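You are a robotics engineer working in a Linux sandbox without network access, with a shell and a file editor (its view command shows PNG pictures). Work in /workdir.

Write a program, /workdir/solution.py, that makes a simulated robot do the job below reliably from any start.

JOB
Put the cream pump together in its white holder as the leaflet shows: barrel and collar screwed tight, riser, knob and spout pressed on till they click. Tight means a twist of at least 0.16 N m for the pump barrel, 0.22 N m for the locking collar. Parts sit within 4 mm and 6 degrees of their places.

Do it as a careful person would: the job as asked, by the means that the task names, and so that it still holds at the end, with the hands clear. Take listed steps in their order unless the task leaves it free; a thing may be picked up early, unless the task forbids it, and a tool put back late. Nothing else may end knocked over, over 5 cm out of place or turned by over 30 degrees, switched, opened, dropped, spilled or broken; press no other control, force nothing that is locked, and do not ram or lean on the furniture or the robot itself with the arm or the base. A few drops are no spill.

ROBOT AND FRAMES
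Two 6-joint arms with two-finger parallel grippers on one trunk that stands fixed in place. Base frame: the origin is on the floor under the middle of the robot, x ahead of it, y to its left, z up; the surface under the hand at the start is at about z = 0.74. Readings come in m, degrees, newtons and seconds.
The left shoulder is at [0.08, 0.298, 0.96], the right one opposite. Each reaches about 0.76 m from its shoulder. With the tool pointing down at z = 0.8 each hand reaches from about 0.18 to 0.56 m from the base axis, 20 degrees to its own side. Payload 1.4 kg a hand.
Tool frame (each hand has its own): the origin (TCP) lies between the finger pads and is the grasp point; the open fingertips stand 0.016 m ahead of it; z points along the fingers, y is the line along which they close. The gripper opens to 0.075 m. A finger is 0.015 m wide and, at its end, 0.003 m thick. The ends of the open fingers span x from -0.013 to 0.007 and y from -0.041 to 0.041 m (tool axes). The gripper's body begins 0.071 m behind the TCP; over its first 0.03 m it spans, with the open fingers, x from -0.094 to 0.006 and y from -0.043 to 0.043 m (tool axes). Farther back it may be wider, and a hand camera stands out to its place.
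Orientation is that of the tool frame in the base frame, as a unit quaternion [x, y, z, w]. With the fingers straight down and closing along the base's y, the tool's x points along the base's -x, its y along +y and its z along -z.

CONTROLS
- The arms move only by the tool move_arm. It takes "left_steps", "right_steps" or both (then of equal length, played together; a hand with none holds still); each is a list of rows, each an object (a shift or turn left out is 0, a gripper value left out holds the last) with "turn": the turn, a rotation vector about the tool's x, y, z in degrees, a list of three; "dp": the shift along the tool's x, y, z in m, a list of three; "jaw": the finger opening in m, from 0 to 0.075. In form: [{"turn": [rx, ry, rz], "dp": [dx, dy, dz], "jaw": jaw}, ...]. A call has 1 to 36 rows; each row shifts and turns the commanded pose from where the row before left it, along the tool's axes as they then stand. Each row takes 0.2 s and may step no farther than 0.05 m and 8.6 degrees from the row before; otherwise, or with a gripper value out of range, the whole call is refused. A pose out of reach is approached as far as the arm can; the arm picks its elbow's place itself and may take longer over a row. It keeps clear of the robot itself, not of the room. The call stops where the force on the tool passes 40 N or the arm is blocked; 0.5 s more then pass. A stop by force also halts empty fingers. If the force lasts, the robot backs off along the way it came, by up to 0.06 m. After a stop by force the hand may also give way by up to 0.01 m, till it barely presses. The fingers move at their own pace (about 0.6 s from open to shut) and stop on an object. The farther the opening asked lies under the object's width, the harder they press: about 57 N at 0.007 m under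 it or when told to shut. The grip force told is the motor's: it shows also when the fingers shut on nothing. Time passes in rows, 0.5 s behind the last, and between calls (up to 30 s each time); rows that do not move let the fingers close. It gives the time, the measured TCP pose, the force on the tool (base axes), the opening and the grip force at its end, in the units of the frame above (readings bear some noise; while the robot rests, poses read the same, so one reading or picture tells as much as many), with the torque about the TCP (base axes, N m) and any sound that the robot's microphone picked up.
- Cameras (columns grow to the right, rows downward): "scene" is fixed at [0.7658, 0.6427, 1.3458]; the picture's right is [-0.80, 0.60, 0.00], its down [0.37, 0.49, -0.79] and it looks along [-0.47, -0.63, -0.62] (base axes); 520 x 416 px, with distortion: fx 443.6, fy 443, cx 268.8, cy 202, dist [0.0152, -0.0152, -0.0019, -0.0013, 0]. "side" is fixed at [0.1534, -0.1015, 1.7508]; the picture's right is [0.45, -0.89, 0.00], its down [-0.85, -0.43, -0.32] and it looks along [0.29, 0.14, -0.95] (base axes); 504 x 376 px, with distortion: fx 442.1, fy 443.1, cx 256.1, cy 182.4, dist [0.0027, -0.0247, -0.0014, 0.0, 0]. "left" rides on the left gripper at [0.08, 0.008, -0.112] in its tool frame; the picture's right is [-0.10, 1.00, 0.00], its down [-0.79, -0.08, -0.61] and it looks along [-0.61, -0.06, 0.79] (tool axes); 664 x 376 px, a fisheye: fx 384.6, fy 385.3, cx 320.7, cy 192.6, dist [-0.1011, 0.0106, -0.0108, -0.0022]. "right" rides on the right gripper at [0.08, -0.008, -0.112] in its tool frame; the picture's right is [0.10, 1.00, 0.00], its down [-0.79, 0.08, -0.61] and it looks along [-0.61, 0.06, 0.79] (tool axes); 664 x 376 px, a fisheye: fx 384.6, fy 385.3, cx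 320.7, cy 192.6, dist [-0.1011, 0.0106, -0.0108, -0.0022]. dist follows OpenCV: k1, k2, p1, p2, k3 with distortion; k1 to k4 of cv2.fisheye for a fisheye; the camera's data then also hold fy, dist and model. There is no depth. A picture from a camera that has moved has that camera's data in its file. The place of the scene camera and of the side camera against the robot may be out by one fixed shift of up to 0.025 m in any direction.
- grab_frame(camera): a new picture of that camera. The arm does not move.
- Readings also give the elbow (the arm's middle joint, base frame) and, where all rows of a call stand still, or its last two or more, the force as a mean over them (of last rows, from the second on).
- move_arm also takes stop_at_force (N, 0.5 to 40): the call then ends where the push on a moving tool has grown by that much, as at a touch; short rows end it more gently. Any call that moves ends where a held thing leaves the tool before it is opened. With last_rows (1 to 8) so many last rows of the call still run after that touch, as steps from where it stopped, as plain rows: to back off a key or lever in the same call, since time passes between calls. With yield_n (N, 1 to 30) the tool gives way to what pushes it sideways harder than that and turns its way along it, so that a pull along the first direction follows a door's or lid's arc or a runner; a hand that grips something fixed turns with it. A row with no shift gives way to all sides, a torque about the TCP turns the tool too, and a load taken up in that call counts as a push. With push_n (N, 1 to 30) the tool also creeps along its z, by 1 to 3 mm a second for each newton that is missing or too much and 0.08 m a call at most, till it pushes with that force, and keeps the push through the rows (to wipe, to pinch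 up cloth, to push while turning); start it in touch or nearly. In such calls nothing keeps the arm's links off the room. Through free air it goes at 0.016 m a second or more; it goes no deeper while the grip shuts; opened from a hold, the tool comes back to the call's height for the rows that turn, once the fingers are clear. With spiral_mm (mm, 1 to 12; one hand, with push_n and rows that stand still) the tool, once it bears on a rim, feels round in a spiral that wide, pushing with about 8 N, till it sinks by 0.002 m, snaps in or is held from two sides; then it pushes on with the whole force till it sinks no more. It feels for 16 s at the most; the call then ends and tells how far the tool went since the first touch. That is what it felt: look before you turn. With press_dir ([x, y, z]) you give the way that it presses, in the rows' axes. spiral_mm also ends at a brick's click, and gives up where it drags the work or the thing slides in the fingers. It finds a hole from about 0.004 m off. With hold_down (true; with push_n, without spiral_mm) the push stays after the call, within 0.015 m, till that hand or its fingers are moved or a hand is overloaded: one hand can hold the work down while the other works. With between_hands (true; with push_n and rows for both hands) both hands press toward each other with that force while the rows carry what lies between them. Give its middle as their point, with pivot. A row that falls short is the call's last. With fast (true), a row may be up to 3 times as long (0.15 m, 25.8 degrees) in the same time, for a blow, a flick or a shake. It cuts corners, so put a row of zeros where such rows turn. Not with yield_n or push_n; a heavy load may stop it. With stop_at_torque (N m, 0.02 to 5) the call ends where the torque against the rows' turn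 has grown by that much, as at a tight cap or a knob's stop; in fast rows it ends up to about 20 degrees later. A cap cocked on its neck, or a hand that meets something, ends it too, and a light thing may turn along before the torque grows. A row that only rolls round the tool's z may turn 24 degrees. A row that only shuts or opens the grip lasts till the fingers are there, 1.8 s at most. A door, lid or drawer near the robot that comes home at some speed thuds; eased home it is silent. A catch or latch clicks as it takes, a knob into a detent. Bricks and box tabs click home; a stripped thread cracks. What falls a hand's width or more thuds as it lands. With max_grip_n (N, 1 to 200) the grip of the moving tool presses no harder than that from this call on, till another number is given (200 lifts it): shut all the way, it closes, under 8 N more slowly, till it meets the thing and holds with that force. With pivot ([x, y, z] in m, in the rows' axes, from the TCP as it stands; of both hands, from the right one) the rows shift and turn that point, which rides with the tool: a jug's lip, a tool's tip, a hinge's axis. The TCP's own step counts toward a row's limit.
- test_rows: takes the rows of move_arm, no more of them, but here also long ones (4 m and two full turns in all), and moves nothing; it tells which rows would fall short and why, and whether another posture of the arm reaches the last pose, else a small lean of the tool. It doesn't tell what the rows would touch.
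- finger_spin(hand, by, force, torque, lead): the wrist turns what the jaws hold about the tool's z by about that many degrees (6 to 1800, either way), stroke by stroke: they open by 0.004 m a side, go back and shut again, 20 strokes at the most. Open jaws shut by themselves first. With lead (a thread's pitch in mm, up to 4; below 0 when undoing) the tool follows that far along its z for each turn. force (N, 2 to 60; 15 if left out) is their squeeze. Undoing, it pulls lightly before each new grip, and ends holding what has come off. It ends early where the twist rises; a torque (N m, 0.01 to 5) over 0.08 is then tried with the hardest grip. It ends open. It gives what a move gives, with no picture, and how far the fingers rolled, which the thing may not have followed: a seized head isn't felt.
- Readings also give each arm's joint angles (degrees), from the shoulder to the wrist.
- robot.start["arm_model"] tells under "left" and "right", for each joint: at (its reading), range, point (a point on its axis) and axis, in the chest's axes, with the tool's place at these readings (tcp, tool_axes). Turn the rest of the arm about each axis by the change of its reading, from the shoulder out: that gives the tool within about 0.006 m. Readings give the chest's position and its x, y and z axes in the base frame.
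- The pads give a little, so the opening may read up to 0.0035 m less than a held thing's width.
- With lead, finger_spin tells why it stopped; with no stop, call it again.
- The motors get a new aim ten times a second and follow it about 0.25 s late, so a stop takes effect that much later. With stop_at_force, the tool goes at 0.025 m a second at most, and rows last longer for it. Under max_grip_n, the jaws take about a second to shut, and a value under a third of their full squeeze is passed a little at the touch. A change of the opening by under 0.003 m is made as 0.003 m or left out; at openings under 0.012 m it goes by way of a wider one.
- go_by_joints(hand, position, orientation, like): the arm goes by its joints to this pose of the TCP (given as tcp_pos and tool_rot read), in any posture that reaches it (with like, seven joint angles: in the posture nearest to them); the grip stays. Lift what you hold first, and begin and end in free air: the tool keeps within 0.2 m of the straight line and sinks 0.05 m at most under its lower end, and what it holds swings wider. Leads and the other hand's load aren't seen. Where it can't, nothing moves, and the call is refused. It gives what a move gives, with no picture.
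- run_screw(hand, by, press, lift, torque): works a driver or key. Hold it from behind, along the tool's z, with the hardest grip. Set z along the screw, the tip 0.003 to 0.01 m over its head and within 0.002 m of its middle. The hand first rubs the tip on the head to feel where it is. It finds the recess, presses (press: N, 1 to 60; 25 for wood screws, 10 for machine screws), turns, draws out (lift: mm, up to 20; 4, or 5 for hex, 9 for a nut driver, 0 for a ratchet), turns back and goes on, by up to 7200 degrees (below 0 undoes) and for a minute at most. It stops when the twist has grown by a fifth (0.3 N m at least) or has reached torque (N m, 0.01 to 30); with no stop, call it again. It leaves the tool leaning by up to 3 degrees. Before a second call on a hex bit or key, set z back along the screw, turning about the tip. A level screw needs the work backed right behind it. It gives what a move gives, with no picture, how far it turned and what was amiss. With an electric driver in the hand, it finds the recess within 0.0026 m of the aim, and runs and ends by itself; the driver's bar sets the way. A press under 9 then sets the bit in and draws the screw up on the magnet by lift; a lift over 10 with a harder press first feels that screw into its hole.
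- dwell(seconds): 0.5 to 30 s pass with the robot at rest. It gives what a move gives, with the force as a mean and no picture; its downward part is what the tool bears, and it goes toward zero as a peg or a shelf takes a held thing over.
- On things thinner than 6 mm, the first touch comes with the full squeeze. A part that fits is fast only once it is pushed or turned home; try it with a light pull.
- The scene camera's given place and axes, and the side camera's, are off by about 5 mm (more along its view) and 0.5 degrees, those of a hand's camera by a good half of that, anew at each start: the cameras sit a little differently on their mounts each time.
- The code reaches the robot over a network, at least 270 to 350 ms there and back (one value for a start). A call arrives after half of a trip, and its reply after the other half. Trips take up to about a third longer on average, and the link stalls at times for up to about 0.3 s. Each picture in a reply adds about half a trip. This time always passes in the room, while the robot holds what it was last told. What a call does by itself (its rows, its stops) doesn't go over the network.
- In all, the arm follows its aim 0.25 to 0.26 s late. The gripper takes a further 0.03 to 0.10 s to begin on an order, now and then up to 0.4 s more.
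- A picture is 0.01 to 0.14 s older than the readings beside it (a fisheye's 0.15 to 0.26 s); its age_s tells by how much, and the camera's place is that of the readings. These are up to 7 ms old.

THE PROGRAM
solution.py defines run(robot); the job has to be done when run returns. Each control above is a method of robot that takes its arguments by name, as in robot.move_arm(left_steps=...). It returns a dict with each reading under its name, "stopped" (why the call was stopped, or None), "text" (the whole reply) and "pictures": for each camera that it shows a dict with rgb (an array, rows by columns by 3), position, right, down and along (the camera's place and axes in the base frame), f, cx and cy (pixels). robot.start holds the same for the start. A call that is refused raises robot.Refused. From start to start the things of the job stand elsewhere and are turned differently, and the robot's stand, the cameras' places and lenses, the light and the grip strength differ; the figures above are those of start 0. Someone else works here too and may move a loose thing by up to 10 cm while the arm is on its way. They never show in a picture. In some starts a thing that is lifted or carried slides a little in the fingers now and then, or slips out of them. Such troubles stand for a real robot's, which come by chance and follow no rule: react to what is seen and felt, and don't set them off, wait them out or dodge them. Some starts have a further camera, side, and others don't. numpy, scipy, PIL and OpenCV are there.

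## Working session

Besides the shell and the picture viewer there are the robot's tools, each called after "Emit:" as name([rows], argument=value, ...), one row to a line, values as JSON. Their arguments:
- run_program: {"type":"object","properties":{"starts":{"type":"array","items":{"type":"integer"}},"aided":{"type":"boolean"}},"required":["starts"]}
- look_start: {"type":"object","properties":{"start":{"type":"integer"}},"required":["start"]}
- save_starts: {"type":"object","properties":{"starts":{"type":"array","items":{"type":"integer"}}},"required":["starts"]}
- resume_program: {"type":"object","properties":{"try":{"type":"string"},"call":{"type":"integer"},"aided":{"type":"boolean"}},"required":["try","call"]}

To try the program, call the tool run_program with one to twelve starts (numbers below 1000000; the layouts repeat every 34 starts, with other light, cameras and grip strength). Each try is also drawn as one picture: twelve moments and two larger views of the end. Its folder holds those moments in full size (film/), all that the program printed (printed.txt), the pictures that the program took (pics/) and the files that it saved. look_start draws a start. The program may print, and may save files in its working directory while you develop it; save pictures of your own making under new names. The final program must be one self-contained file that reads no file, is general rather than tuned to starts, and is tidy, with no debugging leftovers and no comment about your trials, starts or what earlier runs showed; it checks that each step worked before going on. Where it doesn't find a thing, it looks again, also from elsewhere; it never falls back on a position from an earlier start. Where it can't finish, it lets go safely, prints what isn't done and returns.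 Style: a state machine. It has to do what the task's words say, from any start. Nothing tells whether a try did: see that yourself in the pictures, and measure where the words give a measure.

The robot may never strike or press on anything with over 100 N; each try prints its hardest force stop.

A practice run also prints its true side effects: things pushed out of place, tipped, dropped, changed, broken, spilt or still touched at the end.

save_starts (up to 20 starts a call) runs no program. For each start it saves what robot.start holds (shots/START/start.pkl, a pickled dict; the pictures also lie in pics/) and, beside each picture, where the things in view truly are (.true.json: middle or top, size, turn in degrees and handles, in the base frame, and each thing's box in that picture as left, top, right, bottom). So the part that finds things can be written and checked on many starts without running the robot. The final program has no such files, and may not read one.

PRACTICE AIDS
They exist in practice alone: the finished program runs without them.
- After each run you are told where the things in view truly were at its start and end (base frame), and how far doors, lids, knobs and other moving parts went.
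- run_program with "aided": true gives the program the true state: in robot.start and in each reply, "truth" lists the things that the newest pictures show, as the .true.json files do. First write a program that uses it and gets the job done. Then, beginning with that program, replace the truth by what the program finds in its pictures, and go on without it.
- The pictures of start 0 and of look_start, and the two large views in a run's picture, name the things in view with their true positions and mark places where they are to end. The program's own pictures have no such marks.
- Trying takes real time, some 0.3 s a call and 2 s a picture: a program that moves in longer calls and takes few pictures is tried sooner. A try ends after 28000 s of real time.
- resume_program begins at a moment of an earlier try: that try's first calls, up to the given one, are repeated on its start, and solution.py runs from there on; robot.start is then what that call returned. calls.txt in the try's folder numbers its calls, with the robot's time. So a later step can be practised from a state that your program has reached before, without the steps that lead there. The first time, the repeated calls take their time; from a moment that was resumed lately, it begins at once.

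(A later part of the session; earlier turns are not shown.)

```bash
cd /workdir && cat src/00_head.py src/10_shapes.py src/15_models.py
```

```text
"""Assembles the cream pump in its holder.

The hand cameras find the parts by matching the edges of their known shapes. One Kalman filter
holds the poses of all things together with the errors of the arms and of the camera mounts. A
state machine takes the parts in the leaflet's order, and checks each one before it goes on.
"""
import itertools
from dataclasses import dataclass
from functools import lru_cache

import cv2
import numpy as np
from scipy.linalg import block_diag
from scipy.spatial import ConvexHull
from scipy.spatial.transform import Rotation

MM = 0.001
DEG = np.pi / 180
TABLE = 0.74
EX, EY, EZ = np.eye(3)


# ---------------------------------------------------------------------------------------------
# Poses are 4 x 4 matrices. A twist is a small turn (3) and a shift (3) in a pose's own axes.
# ---------------------------------------------------------------------------------------------

def pose(turn=None, shift=None):
    result = np.eye(4)
    if turn is not None:
        result[:3, :3] = turn
    if shift is not None:
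        result[:3, 3] = shift
    return result


def shifted(x=0.0, y=0.0, z=0.0):
    return pose(shift=(x, y, z))


def turned(axis, angle):
    return pose(cv2.Rodrigues(np.asarray(axis, float) * angle)[0])


def inverse(frame):
    return pose(frame[:3, :3].T, -frame[:3, :3].T @ frame[:3, 3])


def carry(frame, points):
    return np.asarray(points, float) @ frame[:3, :3].T + frame[:3, 3]


def carry_all(frames, points):
    return points @ frames[:, :3, :3].transpose(0, 2, 1) + frames[:, None, :3, 3]


def from_twist(twist):
    return pose(cv2.Rodrigues(np.array(twist[:3], float))[0], twist[3:])


def to_twist(frame):
    return np.r_[Rotation.from_matrix(frame[:3, :3]).as_rotvec(), frame[:3, 3]]


def adjoint(frame):
    """Takes a twist in the axes of `frame` to the axes that `frame` is given in."""
    result = np.zeros((6, 6))
    result[:3, :3] = result[3:, 3:] = frame[:3, :3]
    result[3:, :3] = np.cross(frame[:3, 3], frame[:3, :3].T).T
    return result


def length(vectors):
    return np.sqrt((np.asarray(vectors) ** 2).sum(-1))


def unit(vectors):
    return vectors / (length(vectors)[..., None] + 1e-12)


def angle_between(a, b):
    return np.arctan2(length(np.cross(a, b)), np.dot(a, b))


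def swing(a, b):
    """The shortest turn that takes direction a to direction b."""
    return turned(unit(np.cross(a, b)), angle_between(a, b))


def heading(vector):
    return np.arctan2(vector[1], vector[0])


def wrapped(angle):
    return (angle + np.pi) % (2 * np.pi) - np.pi


def blend(start, end, share):
    return start @ from_twist(to_twist(inverse(start) @ end) * share)


def about(point, turn):
    """A turn about a point of the base frame."""
    return shifted(*point) @ turn @ shifted(*-np.asarray(point))


# ---------------------------------------------------------------------------------------------
# Shapes: convex solids less cuts, dimensioned in millimetres.
# ---------------------------------------------------------------------------------------------

def along_line(start, end, step):
    count = max(1, round(length(end - start) / step))
    return start + (np.arange(count)[:, None] + 0.5) / count * (end - start)


def round_about(radius, step):
    count = max(12, round(2 * np.pi * radius / step))
    angles = (np.arange(count) + 0.5) / count * 2 * np.pi
    return np.c_[np.cos(angles), np.sin(angles), np.zeros(count)]


class Hull:
    """The convex solid between two quadrilaterals with matching corners."""

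    def __init__(self, lower, upper):
        lower, upper = np.array(lower, float) * MM, np.array(upper, float) * MM
        self.corners = np.vstack([lower, upper])
        self.planes = np.unique(ConvexHull(self.corners).equations.round(8), axis=0)
        self.lines = [*zip(lower, np.roll(lower, 1, 0)), *zip(upper, np.roll(upper, 1, 0)),
                      *zip(lower, upper)]

    def distance(self, points):
        return (points @ self.planes[:, :3].T + self.planes[:, 3]).max(-1)

    def crossing(self, eye, rays):
        """How far along each ray it enters and leaves the solid."""
        rate = rays @ self.planes[:, :3].T + 1e-12
        reach = -(self.planes[:, :3] @ eye + self.planes[:, 3]) / rate
        return np.where(rate < 0, reach, -np.inf).max(1), np.where(rate > 0, reach, np.inf).min(1)

    def edges(self, step):
        """Points on the sharp edges, with the direction of the edge."""
        runs = [(along_line(a, b, step), unit(b - a)) for a, b in self.lines]
        return np.vstack([np.c_[points, np.tile(way, (len(points), 1))] for points, way in runs])

    def limbs(self, eye, step):
        """Points where a curved face turns away from the eye, with direction and normal."""
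        return np.empty((0, 9))

    def skin(self, step):
        grid = self.corners[[0, 1, 3, 2, 4, 5, 7, 6]].reshape(2, 2, 2, 3)
        for axis in range(3):
            start, end = np.split(grid, 2, axis)
            count = 2 + int(length(end - start).max() / step)
            grid = np.concatenate(np.linspace(start, end, count), axis)
        outside = np.ones(grid.shape[:3], bool)
        outside[1:-1, 1:-1, 1:-1] = False
        return grid[outside]


class Cylinder:
    def __init__(self, diameter, start, end):
        start, end = np.array(start, float) * MM, np.array(end, float) * MM
        self.radius, self.height = diameter * MM / 2, length(end - start)
        self.frame = pose(shift=start) @ swing(EZ, unit(end - start))
        self.back = inverse(self.frame)

    def distance(self, points):
        local = carry(self.back, points)
        out = length(local[..., :2]) - self.radius
        beyond = abs(local[..., 2] - self.height / 2) - self.height / 2
        return np.where((out > 0) & (beyond > 0), np.hypot(out, beyond), np.maximum(out, beyond))

    def crossing(self, eye, rays):
        eye, rays = carry(self.back, eye), rays @ self.frame[:3, :3] + 1e-12
        spread = (rays[:, :2] ** 2).sum(1)
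        middle = -(rays[:, :2] @ eye[:2]) / spread
        half = np.sqrt(np.maximum(middle ** 2 - (eye[:2] @ eye[:2] - self.radius ** 2) / spread, 0))
        ends = (np.array([[0], [self.height]]) - eye[2]) / rays[:, 2]
        return np.maximum(middle - half, ends.min(0)), np.minimum(middle + half, ends.max(0))

    def edges(self, step):
        ring = round_about(self.radius, step)
        ways = np.cross(EZ, ring) @ self.frame[:3, :3].T
        return np.vstack([np.c_[carry(self.frame, ring * self.radius + EZ * z), ways]
                          for z in (0, self.height)])

    def limbs(self, eye, step):
        eye = carry(self.back, eye)
        if length(eye[:2]) <= self.radius:
            return np.empty((0, 9))
        angles = heading(eye) + np.arccos(self.radius / length(eye[:2])) * np.array([-1, 1])
        axis = along_line(0 * EZ, EZ * self.height, step)
        normals = np.repeat(np.c_[np.cos(angles), np.sin(angles), [0, 0]], len(axis), 0)
        points = carry(self.frame, np.tile(axis, (2, 1)) + normals * self.radius)
        return np.c_[points, np.tile(self.frame[:3, 2], (len(points), 1)),
                     normals @ self.frame[:3, :3].T]

    def skin(self, step):
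        ring = round_about(self.radius, step) * self.radius
        levels = np.linspace(0, self.height, 2 + int(self.height / step))
        return carry(self.frame, np.vstack([ring + EZ * z for z in levels]))


class Sphere:
    def __init__(self, diameter, height):
        self.radius, self.centre = diameter * MM / 2, EZ * height * MM

    def distance(self, points):
        return length(points - self.centre) - self.radius

    def crossing(self, eye, rays):
        eye, spread = eye - self.centre, (rays ** 2).sum(1)
        middle = -(rays @ eye) / spread
        half = np.sqrt(np.maximum(middle ** 2 - (eye @ eye - self.radius ** 2) / spread, 0))
        return middle - half, middle + half

    def edges(self, step):
        return np.empty((0, 6))

    def limbs(self, eye, step):
        toward = unit(eye - self.centre)
        ring = carry(swing(EZ, toward), round_about(self.radius, step))
        normals = unit(ring + toward * self.radius / length(eye - self.centre))
        return np.c_[self.centre + normals * self.radius, np.cross(toward, ring), normals]

    def skin(self, step):
        return self.centre + self.radius * np.vstack([round_about(self.radius, step), EZ, -EZ])


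def rectangle(x0, x1, y0, y1, z):
    return [(x0, y0, z), (x1, y0, z), (x1, y1, z), (x0, y1, z)]


def box(x0, x1, y0, y1, z0, z1):
    return Hull(rectangle(x0, x1, y0, y1, z0), rectangle(x0, x1, y0, y1, z1))


def post(diameter, z0, z1, x=0.0, y=0.0):
    return Cylinder(diameter, (x, y, z0), (x, y, z1))


@dataclass
class Outline:
    """Edge points as one eye sees them, in the shape's own axes."""
    points: np.ndarray
    ways: np.ndarray        # along the edge
    normals: np.ndarray     # out of the shape
    outer: np.ndarray       # true where the background lies on the other side

    def __getitem__(self, keep):
        return Outline(self.points[keep], self.ways[keep], self.normals[keep], self.outer[keep])

    def __len__(self):
        return len(self.points)


class Shape:
    """`tone` tells how the shape stands out from its background. Cuts must not overlap."""

    def __init__(self, tone, solids, cuts=(), marks=(), step=2):
        self.tone, self.solids, self.cuts, self.step = tone, list(solids), list(cuts), step * MM
        self.skin = np.vstack([solid.skin(3 * self.step) for solid in self.solids])
        self.centre = (self.skin.min(0) + self.skin.max(0)) / 2
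        self.radius = length(self.skin - self.centre).max()
        self.creases = np.vstack([self.convex_edges(), *map(self.painted, marks)])

    def distance(self, points):
        result = np.min([solid.distance(points) for solid in self.solids], axis=0)
        for cut in self.cuts:
            result = np.maximum(result, -cut.distance(points))
        return result

    def convex_edges(self):
        """Those edges of the solids and cuts that have air on three sides in the whole."""
        edges = np.vstack([piece.edges(self.step) for piece in self.solids + self.cuts])
        across = unit(np.cross(edges[:, 3:], (0.3, 0.5, 0.8)))
        ring = round_about(1, 0.2)
        around = (ring[:, 0, None, None] * across
                  + ring[:, 1, None, None] * np.cross(edges[:, 3:], across))
        inside = self.distance(edges[:, :3] + 0.2 * MM * around) < 0
        normals = -unit((around * inside[..., None]).sum(0))
        return np.c_[edges, normals][(inside.mean(0) > 0.1) & (inside.mean(0) < 0.4)]

    def painted(self, band):
        """The borders of a band of another colour round a post."""
        edges = band.edges(self.step)
        outward = unit(np.cross(edges[:, 3:], EZ))
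        return np.c_[edges, unit(outward + 0.5 * unit(edges[:, 2:3] - edges[:, 2].mean()) * EZ)]

    def thickness(self, eye, rays, near, far):
        """How much of the shape each ray passes through between `near` and `far`."""
        total = np.zeros(len(rays))
        holes = [cut.crossing(eye, rays) for cut in self.cuts]
        for solid in self.solids:
            enter, leave = solid.crossing(eye, rays)
            enter, leave = np.maximum(enter, near), np.minimum(leave, far)
            total += np.maximum(leave - enter, 0)
            for start, end in holes:
                total -= np.maximum(np.minimum(leave, end) - np.maximum(enter, start), 0)
        return total * length(rays)

    def outline(self, eye):
        rows = np.vstack([self.creases] + [solid.limbs(eye, self.step) for solid in self.solids])
        points, ways, normals = rows[:, :3], rows[:, 3:6], rows[:, 6:]
        rays = points + 0.2 * MM * normals - eye
        seen = self.thickness(eye, rays, 0, 1) < 0.02 * MM
        outer = self.thickness(eye, rays, 1, 9) < 0.02 * MM
        return Outline(points, ways, normals, outer)[seen]


# The parts stand on z = 0. Holder, body and cover have x toward the riser's end.
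BARREL_X, RISER_X = -29.0, 35.0

HOLDER = Shape("plain", [box(-72, 72, -42.6, 42.6, -7, 0), box(-66.8, 8.8, -38.3, 38.3, 0, 10),
                         box(8.8, 66.8, -30.2, 30.2, 0, 10)],
               [box(-55.6, -2.4, -26.7, 26.7, 0, 10), box(-2.4, 55.6, -18.7, 18.7, 0, 10)], step=3)
BODY = Shape("dark", [box(-55, -3.2, -25.9, 25.9, 0, 20.2), box(-3.2, 55, -18, 18, 0, 20.2),
                      post(32.6, 20.2, 30.4, BARREL_X), post(31.8, 20.2, 41.5, RISER_X)],
             [post(16.3, 16, 30.4, BARREL_X), post(22.7, 22, 41.5, RISER_X)])
BALL = Shape("chrome", [Sphere(14, 7)], step=1.2)
BARREL = Shape("plain", [post(41.2, 0, 85.4), post(34.1, 85.4, 101)],
               [post(34, 0, 12), post(29.5, 12, 101)])
RISER = Shape("plain", [post(22, 0, 108.6), post(15.9, 108.6, 121.2)], [post(9.3, 0, 121.2)])
SPRING = Shape("coil", [post(24, 0, 55)])
PLUNGER = Shape("plain", [post(25.6, 0, 13.6), post(13.9, 13.6, 64.8), post(8, 64.8, 75)],
                marks=[post(25.6, 4.7, 8.8)])
COVER = Shape("plain", [box(-59, 61, -28.1, 28.1, 10.6, 12.8), box(-59, 61, -28.1, -25.6, 0, 10.6),
                        box(-59, 61, 25.6, 28.1, 0, 10.6)],
              [post(34.9, 10.6, 12.8, BARREL_X), post(23.9, 10.6, 12.8, RISER_X)])
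COLLAR = Shape("dark", [post(49.5, 0, 20.4)], [post(35, 0, 16.5), post(15.4, 16.5, 20.4)])
KNOB = Shape("red", [post(28.6, 0, 14.8), post(35.5, 14.8, 22.8)])
SPOUT = Shape("dark", [post(24.4, 0, 27.4), Cylinder(10.3, (0, 0, 22), (0, -52.6, 22)),
                       Cylinder(10.3, (0, -50.6, 22), (0, -56, 15.4)), post(10.3, 7.6, 17.4, 0, -56)])

PLATE = box(-120, 120, -100, 100, -8, 0)
BOARD = Shape("blue", [PLATE], step=6)
LEFT_RESTS = Shape("plain", [post(14, 0, 16, 65, 57), post(37, 0, 8, -10, 57),
                             post(14, 0, 8, -85, 57), post(14, 0, 8, -85, 17)],
                   [post(28, 0, 8, -10, 57)])
RIGHT_RESTS = Shape("plain", [post(31, 0, 20, 0, 50), post(22, 0, 16, 75, 75),
                              box(65, 85, 35, 41, 0, 31)])
LEAFLET = Shape("plain", [Hull(rectangle(-210, 210, -96, 96, 0), rectangle(-210, 210, -2, 2, 265))],
                step=12)
# The robot's chest, and the work of others on either side.
SURROUNDINGS = Shape("dark", [box(0, 170, -440, 440, 850, 895), post(100, 895, 1300),
                              box(200, 900, 560, 750, 740, 860), box(200, 900, -750, -660, 740, 860)],
                     step=50)


def finger(side, opening=0.0):
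    """The solids of one finger in the tool's axes."""
    levels = [(-6.1, 5.9, 0, 2.75, 16), (-28.7, 5.5, 0.7, 7.6, -9.8), (-39.1, 5.3, 1.6, 12.3, -21),
              (-57.4, 6, 3.2, 17.1, -34), (-95, 6.7, 3.2, 22.2, -48.5), (-95, 7.4, 4, 24.9, -62)]
    faces = [rectangle(x0, x1, side * (y0 + opening / 2), side * (y1 + opening / 2), z)
             for x0, x1, y0, y1, z in levels]
    return [Hull(a, b) for a, b in zip(faces, faces[1:])]


FINGERS = {side: Shape("dark", finger(side), step=3) for side in (-1, 1)}
FINGERTIPS = {side: finger(side)[0].skin(3.5 * MM) for side in (-1, 1)}
PALM = Shape("dark", [box(-96, 8, -56, 56, -88, -60), post(62, -200, -88, -44)], step=6)
CAMERA = Shape("dark", [box(-14, 70, -10, 10, -126, -112), box(64, 98, -20, 20, -132, -98)], step=4)
LINKS = {1: Shape("plain", [post(90, 70, 290)], step=15),
         2: Shape("plain", [Cylinder(90, (-30, 0, 0), (-60, 0, 245))], step=12),
         3: Shape("dark", [box(-92, 34, -36, 36, -34, 106)], step=8)}
```

```bash
cd /workdir && cat src/20_camera.py src/25_fit.py src/30_belief.py src/35_hand.py
```

```text
# ---------------------------------------------------------------------------------------------
# Pictures, and the fit of a shape's outline to them.
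# ---------------------------------------------------------------------------------------------

class Lens:
    def __init__(self, data):
        self.focal = np.array([data["f"], data["fy"]])
        self.centre = np.array([data["cx"], data["cy"]])
        self.bend = np.r_[np.asarray(data["dist"])[::-1], 1]
        self.size = np.array(np.shape(data["rgb"])[1::-1])

    def project(self, points):
        off_axis = length(points[..., :2]) + 1e-12
        angle = np.arctan2(off_axis, points[..., 2])
        radius = angle * np.polyval(self.bend, np.minimum(angle, 1.1) ** 2)
        return points[..., :2] * (radius / off_axis)[..., None] * self.focal + self.centre

    def ray(self, pixels):
        flat = (np.asarray(pixels, float) - self.centre) / self.focal
        angle = radius = length(flat)
        for _ in range(10):
            angle = radius / np.polyval(self.bend, np.minimum(angle, 1.1) ** 2)
        return np.concatenate([unit(flat) * np.sin(angle)[..., None], np.cos(angle)[..., None]], -1)

    def shows(self, pixels, margin=3):
        within = ((pixels > margin) & (pixels < self.size - 1 - margin)).all(-1)
        return within & (length((pixels - self.centre) / self.focal) < 0.85)


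class Picture(Lens):
    """A fisheye picture with the joint angles and the opening at which it was taken."""

    def __init__(self, data, joints, gap):
        super().__init__(data)
        self.rgb, self.joints, self.gap = np.asarray(data["rgb"]), joints, gap

    @property
    @lru_cache(maxsize=4)
    def slopes(self):
        """The colour gradients along the columns and rows, and the size of their grain."""
        smooth = cv2.GaussianBlur(self.rgb.astype(np.float32), (0, 0), 0.8)
        slopes = [cv2.Scharr(smooth, -1, dx, 1 - dx, scale=1 / 32) for dx in (1, 0)]
        unclipped = (smooth.max(2) < 245) & (smooth.max(2) > 50)
        return *slopes, float(np.median(abs(slopes[0][unclipped])))


def sample(image, pixels):
    if not len(pixels):
        return np.zeros(pixels.shape[:-1] + image.shape[2:], image.dtype)
    flat = pixels.reshape(len(pixels), -1, 2).astype(np.float32)
    values = cv2.remap(image, flat, None, cv2.INTER_LINEAR, borderMode=cv2.BORDER_REPLICATE)
    return values.reshape(pixels.shape[:-1] + image.shape[2:])


# The change of colour on leaving a shape of that tone.
LEAVING = {"dark": (0.33, 0.33, 0.33), "blue": (0.7, 0, -0.7), "red": (-0.8, 0.4, 0.4)}


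class Trace:
    """An outline laid over a picture, with the likeliest edges across each of its points."""
    CHOICES = 4

    def __init__(self, picture, shape, outline, relative):
        self.picture, self.shape, self.outline = picture, shape, outline
        points = carry(relative, outline.points)
        self.pixels = picture.project(points)
        moves = np.stack([picture.project(points + 1e-4 * axis) - self.pixels
                          for axis in relative[:3, :3].T], 1) / 1e-4
        self.stride = np.einsum("nkp,nk->np", moves, outline.ways) * shape.step
        across = unit(self.stride[:, ::-1] * (1, -1))
        outward = np.einsum("nkp,nk,np->n", moves, outline.normals, across)
        self.across = across * np.where(outward < 0, -1, 1)[:, None]
        rate = np.einsum("nkp,np->nk", moves, self.across)
        self.jacobian = np.c_[np.cross(outline.points, rate), rate]
        self.weights = np.minimum(length(self.stride) / 8, 1)
        if shape.tone in LEAVING:
            self.weights *= np.where(outline.outer, 1, 0.4)

    def contrast(self, offsets):
        """The strength of an edge of the expected kind at these offsets across each point."""
        along_x, along_y, grain = self.picture.slopes
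        coiled = self.shape.tone == "coil"
        spread = np.linspace(-1.7, 1.7, 9) if coiled else np.array([-0.4, 0, 0.4])
        pixels = (self.pixels[:, None, None] + self.across[:, None, None] * offsets[:, None]
                  + self.stride[:, None, None] * spread[:, None, None])
        gx, gy = sample(along_x, pixels), sample(along_y, pixels)
        nx, ny = self.across.T[..., None, None, None]
        normal, sideways = (gx * nx + gy * ny).mean(1), gy * nx - gx * ny
        strength = length(normal) / 3 ** 0.5
        if coiled:
            busy = np.sqrt(abs(sideways.mean(-1)).mean(1) + grain)
            straight = abs(self.outline.ways[:, 2:]) > 0.5
            return np.where(straight, -14 * np.gradient(busy, offsets, axis=1), strength)
        if self.shape.tone in LEAVING:
            strength = np.where(self.outline.outer[:, None], normal @ LEAVING[self.shape.tone],
                                strength)
        return strength - 0.7 * length(sideways.mean(1)) / 3 ** 0.5

    def search(self, reach):
        offsets = np.arange(-reach - 1.5, reach + 1.6, 0.5)
        contrast = np.maximum(self.contrast(offsets), 0)
        before, here, after = contrast[:, :-2], contrast[:, 1:-1], contrast[:, 2:]
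        peaks = np.where((here > before) & (here >= after), here, 0)
        places = offsets[1:-1] + 0.25 * (before - after) / np.minimum(before - 2 * here + after, -1e-6)
        faint = 0.8 + 2 * self.picture.slopes[2]
        merit = peaks ** 2 / (peaks ** 2 + faint ** 2) * (0.6 + 0.4 * peaks / (peaks + 4 * faint))
        best = np.argsort(-merit, 1)[:, :self.CHOICES]
        self.merits = np.take_along_axis(merit, best, 1)
        self.offsets = np.where(self.merits > 0, np.take_along_axis(places, best, 1), 0)

    def affinity(self, twists, blur):
        misses = self.offsets - (twists @ self.jacobian.T)[..., None]
        return self.merits * np.exp(-0.5 * (misses / blur) ** 2)

    def pull(self, twists, blur):
        """The normal equations that draw each of these twists toward the edges near it."""
        share = self.affinity(twists, blur) ** 2
        share *= self.weights[:, None] / (share.sum(-1, keepdims=True) + 0.05) / blur ** 2
        return ((self.jacobian.T * share.sum(-1)[:, None]) @ self.jacobian,
                (share * self.offsets).sum(-1) @ self.jacobian)

    def support(self, twists, blur=1.2):
        """The weight of the points that lie on an edge."""
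        return self.affinity(twists, blur).max(-1) @ self.weights


@dataclass
class Fit:
    relative: np.ndarray        # the shape's pose in the camera's frame
    information: np.ndarray
    support: float              # how much of the outline lies on edges
    expected: float             # how much of it is in view

    @property
    def share(self):
        return self.support / (self.expected + 0.5)


def seen_outline(picture, shape, relative, screens):
    """The outline less what is out of the picture or behind the screens (shape, pose)."""
    outline = shape.outline(inverse(relative)[:3, 3])
    points = carry(relative, outline.points + 0.3 * MM * outline.normals)
    keep = picture.shows(picture.project(points))
    for screen, place in screens:
        centre = carry(place, screen.centre)
        near = keep & (length(np.cross(unit(points), centre)) < screen.radius)
        if near.any():
            hidden = screen.thickness(inverse(place)[:3, 3], points[near] @ place[:3, :3], 0, 1)
            keep[near] = hidden < 0.02 * MM
    return outline[keep]


def trace_of(picture, shape, relative, screens):
    return Trace(picture, shape, seen_outline(picture, shape, relative, screens), relative)


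def fit_outlines(picture, guesses, prior):
    """The poses at which some shapes lie best on the picture's edges. Each guess is a shape, its
    pose and its screens, and `prior` is the joint covariance of the poses' twists."""
    stiffness, root = np.linalg.inv(prior), np.linalg.cholesky(prior)
    parts = [slice(6 * index, 6 * index + 6) for index in range(len(guesses))]
    draws = np.random.default_rng(0).normal(size=(150, len(prior)))
    draws[0], twist = 0, np.zeros(len(prior))
    for stage in range(3):
        traces = [trace_of(picture, shape, relative @ from_twist(twist[part]), screens)
                  for (shape, relative, screens), part in zip(guesses, parts)]
        doubt = np.concatenate([length(trace.jacobian @ root[part]) for trace, part in zip(traces, parts)])
        reach = np.clip(2.5 * np.percentile(doubt, 80) / 4 ** stage, 3, 45) if len(doubt) else 3
        for trace in traces:
            trace.search(reach)
        steps = draws[:int(reach * 5) - 14] @ root.T / 4 ** stage
        for blur in np.geomspace(max(1.2, reach / 7), 0.7, 6 if len(steps) > 1 else 3):
            information, pull = np.zeros((len(steps), *prior.shape)), np.zeros(steps.shape)
            for trace, part in zip(traces, parts):
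                information[:, part, part], pull[:, part] = trace.pull(steps[:, part], blur)
            steps = np.linalg.solve(information + stiffness, (pull - stiffness @ twist)[..., None])[..., 0]
        support = np.array([trace.support(steps[:, part]) for trace, part in zip(traces, parts)])
        best = np.argmax(support.sum(0) - 0.5 * (((twist + steps) @ stiffness) * (twist + steps)).sum(1))
        for part in parts:
            twist[part] = to_twist(from_twist(twist[part]) @ from_twist(steps[best, part]))
        if reach == 3:
            break
    return [Fit(guess[1] @ from_twist(twist[part]), information[best, part, part], found, trace.weights.sum())
            for guess, part, found, trace in zip(guesses, parts, support[:, best], traces)]


def slack_of(shape, relative):
    """What the fit of a shape may be wrong by as a whole, as its model isn't exact."""
    toward = inverse(relative)[:3, 3] - shape.centre
    slack = np.diag(spread(0.25, 0.15) ** 2)
    slack[3:, 3:] += np.outer(toward, toward) * (0.25 * MM / shape.radius) ** 2
    return slack


# ---------------------------------------------------------------------------------------------
# What the robot believes: a tree of uncertain frames under one Kalman filter.
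# ---------------------------------------------------------------------------------------------

def spread(turn, shift):
    """Standard deviations of a twist, from degrees and millimetres (one value or three each)."""
    return np.r_[np.broadcast_to(turn, 3) * DEG, np.broadcast_to(shift, 3) * MM]


def seen(origin, target):
    return inverse(origin.pose()) @ target.pose()


class Belief:
    def __init__(self):
        self.covariance = np.zeros((0, 0))
        self.members = []

    def enrol(self, member, deviations):
        size = len(self.covariance)
        self.covariance = np.pad(self.covariance, (0, len(deviations)))
        self.covariance[size:, size:] = np.diag(np.square(deviations))
        self.members.append(member)
        return slice(size, size + len(deviations))

    def rewrite(self, part, rows, noise):
        """Makes a part of the state a linear function of the old state, plus noise."""
        change = np.eye(len(self.covariance))
        change[part] = rows
        self.covariance = change @ self.covariance @ change.T
        self.covariance[part, part] += noise

    def rows(self, part):
        return np.eye(len(self.covariance))[part]

    @staticmethod
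    def between(origin, target):
        """The pose of one frame in another, and how it depends on the state."""
        relative = seen(origin, target)
        return relative, target.jacobian() - adjoint(inverse(relative)) @ origin.jacobian()

    def constrain(self, rows, deviation):
        """Takes in that these functions of the state are right to within `deviation`."""
        cross = self.covariance @ rows.T
        self.covariance -= cross @ np.linalg.solve(rows @ cross + deviation ** 2 * np.eye(len(rows)), cross.T)

    def observe(self, origin, targets, fits, slack, wobble):
        """Takes in fits of the targets' poses. `slack` is the covariance of what the fits may be
        wrong by, and `wobble` one of the state that is added if they come as a surprise."""
        information = block_diag(*(fit.information for fit in fits))
        rows = np.vstack([self.between(origin, target)[1] for target in targets])

        def misses():
            return np.concatenate([to_twist(inverse(seen(origin, target)) @ fit.relative)
                                   for target, fit in zip(targets, fits)])

        for scale in (0, 1, 4, 16):
            cross = (self.covariance + scale * wobble) @ rows.T
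            gain = np.linalg.solve(np.eye(len(rows)) + information @ (rows @ cross + slack), information)
            if misses() @ gain @ misses() < 10 + 1.5 * len(rows):
                break
        moved = np.zeros(len(cross))
        for _ in range(2):
            step = cross @ gain @ (misses() + rows @ moved) - moved
            moved += step
            for member in self.members:
                member.nudge(step[member.part])
        shrink = cross @ gain @ cross.T
        self.covariance += scale * wobble - (shrink + shrink.T) / 2


class Frame:
    def __init__(self, belief, parent, local, deviations):
        self.belief, self.parent, self.local = belief, parent, local
        self.part = belief.enrol(self, deviations)

    def pose(self):
        return self.parent.pose() @ self.local if self.parent else self.local

    def jacobian(self):
        rows = self.belief.rows(self.part)
        return rows + adjoint(inverse(self.local)) @ self.parent.jacobian() if self.parent else rows

    def nudge(self, step):
        self.local = self.local @ from_twist(step)

    def reset(self, parent, local):
        """Puts the frame somewhere new and forgets what was known of it."""
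        self.parent, self.local = parent, local
        self.belief.rewrite(self.part, 0, 0)

    def attach(self, parent):
        """Hands the frame over to another parent where it stands."""
        local, rows = (self.belief.between(parent, self) if parent
                       else (self.pose(), self.jacobian()))
        self.parent, self.local = parent, local
        self.belief.rewrite(self.part, rows, 0)

    def turn_axes(self, turn):
        self.local = self.local @ turn
        self.belief.rewrite(self.part, adjoint(inverse(turn)) @ self.belief.rows(self.part), 0)

    def unseen_move(self, deviations, pivot):
        """The covariance of a move told in the axes of `pivot`, a pose in the base frame."""
        rates = self.belief.rows(self.part).T @ adjoint(inverse(self.pose()) @ pivot) * deviations
        return rates @ rates.T

    def loosen(self, deviations, pivot):
        self.belief.covariance += self.unseen_move(deviations, pivot)


class Thing(Frame):
    def __init__(self, belief, name, shape):
        super().__init__(belief, None, np.eye(4), np.zeros(6))
        self.name, self.shape, self.known = name, shape, False

    def centre(self):
        return carry(self.pose(), self.shape.centre)

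    def doubt(self, turn, shift):
        """Allows for a move about the thing's centre (degrees and millimetres, base axes)."""
        self.loosen(spread(turn, shift), shifted(*self.centre()))

    def held(self):
        return isinstance(self.parent, Hand)

    def wobble(self):
        """A small move that may have come about unseen."""
        if self.held():
            return self.unseen_move(spread((0.5, 1.5, 0.5), (0.7, 0.1, 0.7)), self.parent.pose())
        return self.unseen_move(spread((0.3, 0.3, 1), (1, 1, 0.3)), shifted(*self.centre()))


# The arm: swing about the upright, shoulder, elbow, wrist pitch, wrist yaw and roll.
SHOULDER_OUT, UPPER_ARM, FOREARM, WRIST = 0.02, 0.264, np.hypot(0.06, 0.245), 0.0741
AXES = (2, 1, 1, 1, 0, 2)
ELBOW_BEND = np.arctan2(0.06, 0.245)
TOOL = np.array([0.044, 0, 0.1663])
LOWEST = np.array([-148, -88, 14, -88, -88, -118]) * DEG
HIGHEST = np.array([148, 118, 175, 88, 88, 118]) * DEG


class Kinematics:
    def __init__(self, base):
        self.base = base

    def links(self, joints):
        """A frame on the axis of each joint, turned with it, and last the tool's."""
        shifts = [0, EX * SHOULDER_OUT, EZ * UPPER_ARM, (-0.06, 0, 0.245), EZ * WRIST, 0]
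        frames = [self.base]
        for axis, shift, angle in zip(AXES, shifts, np.moveaxis(joints, -1, 0)):
            step, i, j = np.tile(np.eye(4), angle.shape + (1, 1)), (axis + 1) % 3, (axis + 2) % 3
            step[..., i, i] = step[..., j, j] = np.cos(angle)
            step[..., j, i], step[..., i, j], step[..., :3, 3] = np.sin(angle), -np.sin(angle), shift
            frames.append(frames[-1] @ step)
        return frames[1:] + [frames[-1] @ pose(shift=TOOL)]

    def forward(self, joints):
        return self.links(joints)[-1]

    def rates(self, joints):
        """The tool's twist for a turn of each joint."""
        *frames, tool = self.links(joints)
        frames = inverse(tool) @ np.array(frames)
        axes = frames[range(6), :3, AXES]
        return np.c_[axes, np.cross(frames[:, :3, 3], axes)].T

    def solve(self, tools):
        """Joint angles for one tool pose or an array of them; NaN where it is too far."""
        tools = inverse(self.base) @ tools
        turn = tools[..., :3, :3]
        x, y, z = np.moveaxis(tools[..., :3, 3] - turn @ TOOL, -1, 0)
        swung = np.arctan2(y, x)
        cos, sin = np.cos(swung)[..., None], np.sin(swung)[..., None]
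        outward = cos * turn[..., 0, :] + sin * turn[..., 1, :]
        sideways = cos * turn[..., 1, :] - sin * turn[..., 0, :]
        pitch = np.arctan2(outward[..., 2], turn[..., 2, 2]) % (2 * np.pi)
        out = np.hypot(x, y) - SHOULDER_OUT - WRIST * np.sin(pitch)
        up = z - WRIST * np.cos(pitch)
        bend = (out ** 2 + up ** 2 - UPPER_ARM ** 2 - FOREARM ** 2) / (2 * UPPER_ARM * FOREARM)
        bend = np.arccos(np.where(abs(bend) < 1, bend, np.nan))
        shoulder = np.arctan2(out, up) - np.arctan2(FOREARM * np.sin(bend),
                                                    UPPER_ARM + FOREARM * np.cos(bend))
        elbow = bend + ELBOW_BEND
        return np.stack([swung, shoulder, elbow, pitch - shoulder - elbow,
                         -np.arcsin(np.clip(sideways[..., 2], -1, 1)),
                         np.arctan2(sideways[..., 0], sideways[..., 1])], -1)


def camera_pose(data):
    axes = np.array([data["right"], data["down"], data["along"]], float).T
    return pose(Rotation.from_matrix(axes).as_matrix(), data["position"])


class Hand:
    """The true tool frame. The arm's base is a little off its place, and each joint is off its
    reading by a constant, by its sag under the weight beyond it, and by some play that changes
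    as the arm moves."""
    OFFSETS = np.array([0.1, 1.5, 1.5, 2.5, 1.5, 3.5]) * DEG
    SAG, SAG_SPREAD = np.array([1, 3.5, 5, 5]) * DEG, np.array([1, 4, 4, 4]) * DEG
    PLAY = np.array([0.2, 0.2, 0.2, 0.25, 0.25, 0.25]) * DEG

    def __init__(self, belief, name, start):
        self.belief, self.name, self.side = belief, name, 1 if name == "left" else -1
        self.nominal = Kinematics(shifted(0.06, 0.3 * self.side, 0.96))
        self.base = Frame(belief, None, self.nominal.base, spread(1.2, 10))
        model = start["arm_model"][name]
        tool = pose(Rotation.from_matrix(np.array(model["tool_axes"]).T).as_matrix(),
                    np.add(model["tcp"], start["chest position"]))
        self.mount = inverse(tool) @ camera_pose(start["pictures"][name])
        self.lens = Lens(start["pictures"][name])
        self.errors = np.r_[np.zeros(6), self.SAG, np.zeros(6)]
        self.part = belief.enrol(self, np.r_[self.OFFSETS, self.SAG_SPREAD, self.PLAY])
        self.play = slice(self.part.stop - 6, self.part.stop)
        self.joints = np.array([0, 30, 100, 50, 0, 0]) * DEG
        belief.constrain(self.jacobian()[3:], 4 * MM)
        self.reading, self.joints = tool, self.nominal.solve(tool)
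        self.gap = start[name + "_finger_gap"]
        self.camera = Frame(belief, self, self.mount.copy(), spread(0.2, (1.8, 1.8, 3.8)))

    @property
    def kinematics(self):
        return Kinematics(self.base.local)

    def influence(self, joints):
        """How the errors act on the joints in this posture."""
        _, shoulder, elbow, wrist, yaw, _, tool = self.nominal.links(joints)
        masses = [(carry(tool, (-0.04, 0, -0.11)), 1.0), (0.4 * elbow[:3, 3] + 0.6 * wrist[:3, 3], 1.0),
                  (0.5 * shoulder[:3, 3] + 0.5 * elbow[:3, 3], 1.4)]
        hinges = (shoulder, 1, 3), (elbow, 1, 2), (wrist, 1, 1), (yaw, 0, 1)
        loads = [np.cross(EZ, sum(mass * (point - frame[:3, 3]) for point, mass in masses[:count]))
                 @ frame[:3, axis] for frame, axis, count in hinges]
        return np.c_[np.eye(6), np.eye(6)[:, 1:5] * (np.array(loads) - (0.7, 0.38, 0, 0)), np.eye(6)]

    def posture(self):
        """The true joint angles."""
        return self.joints + self.influence(self.joints) @ self.errors

    def reading_at(self, posture):
        """What the tool's pose will read in this true posture."""
        joints = posture
        for _ in range(2):
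            joints = posture - self.influence(joints) @ self.errors
        return self.nominal.forward(joints)

    def leeway(self, postures):
        """How far the joint nearest to its limit is from it."""
        joints = postures - self.errors[:6]
        return np.nan_to_num(np.minimum(joints - LOWEST, HIGHEST - joints), nan=-1).min(-1)

    def pose(self):
        return self.kinematics.forward(self.posture())

    def jacobian(self):
        joints = self.kinematics.rates(self.posture()) @ self.influence(self.joints)
        return joints @ self.belief.rows(self.part) + adjoint(seen(self, self.base)) @ self.base.jacobian()

    def nudge(self, step):
        self.errors = self.errors + step

    def wobble(self):
        rates = self.belief.rows(self.play).T * self.PLAY
        return rates @ rates.T

    def arrive(self, reading, gap):
        """Takes a new reading. The farther the arm went, the less is known of its play."""
        joints = self.nominal.solve(reading)
        moved = np.maximum(abs(joints - self.joints) - 0.1 * DEG, 0)
        kept = np.exp(-(moved / (15 * DEG)) ** 1.5 - (moved.max() / (40 * DEG)) ** 1.5)
        self.reading, self.joints, self.gap = reading, joints, gap
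        self.errors[-6:] *= kept
        self.belief.rewrite(self.play, kept[:, None] * self.belief.rows(self.play),
                            np.diag((1 - kept ** 2) * self.PLAY ** 2))

    def pieces(self, posture=None, gap=None):
        """The shapes of hand and arm with their poses, in one posture or in several."""
        links = self.kinematics.links(self.posture() if posture is None else posture)
        half = (self.gap if gap is None else gap) / 2
        return [(CAMERA, links[-1]), (PALM, links[-1]),
                *((shape, links[-1] @ shifted(y=side * half)) for side, shape in FINGERS.items()),
                *((shape, links[index]) for index, shape in LINKS.items())]
```

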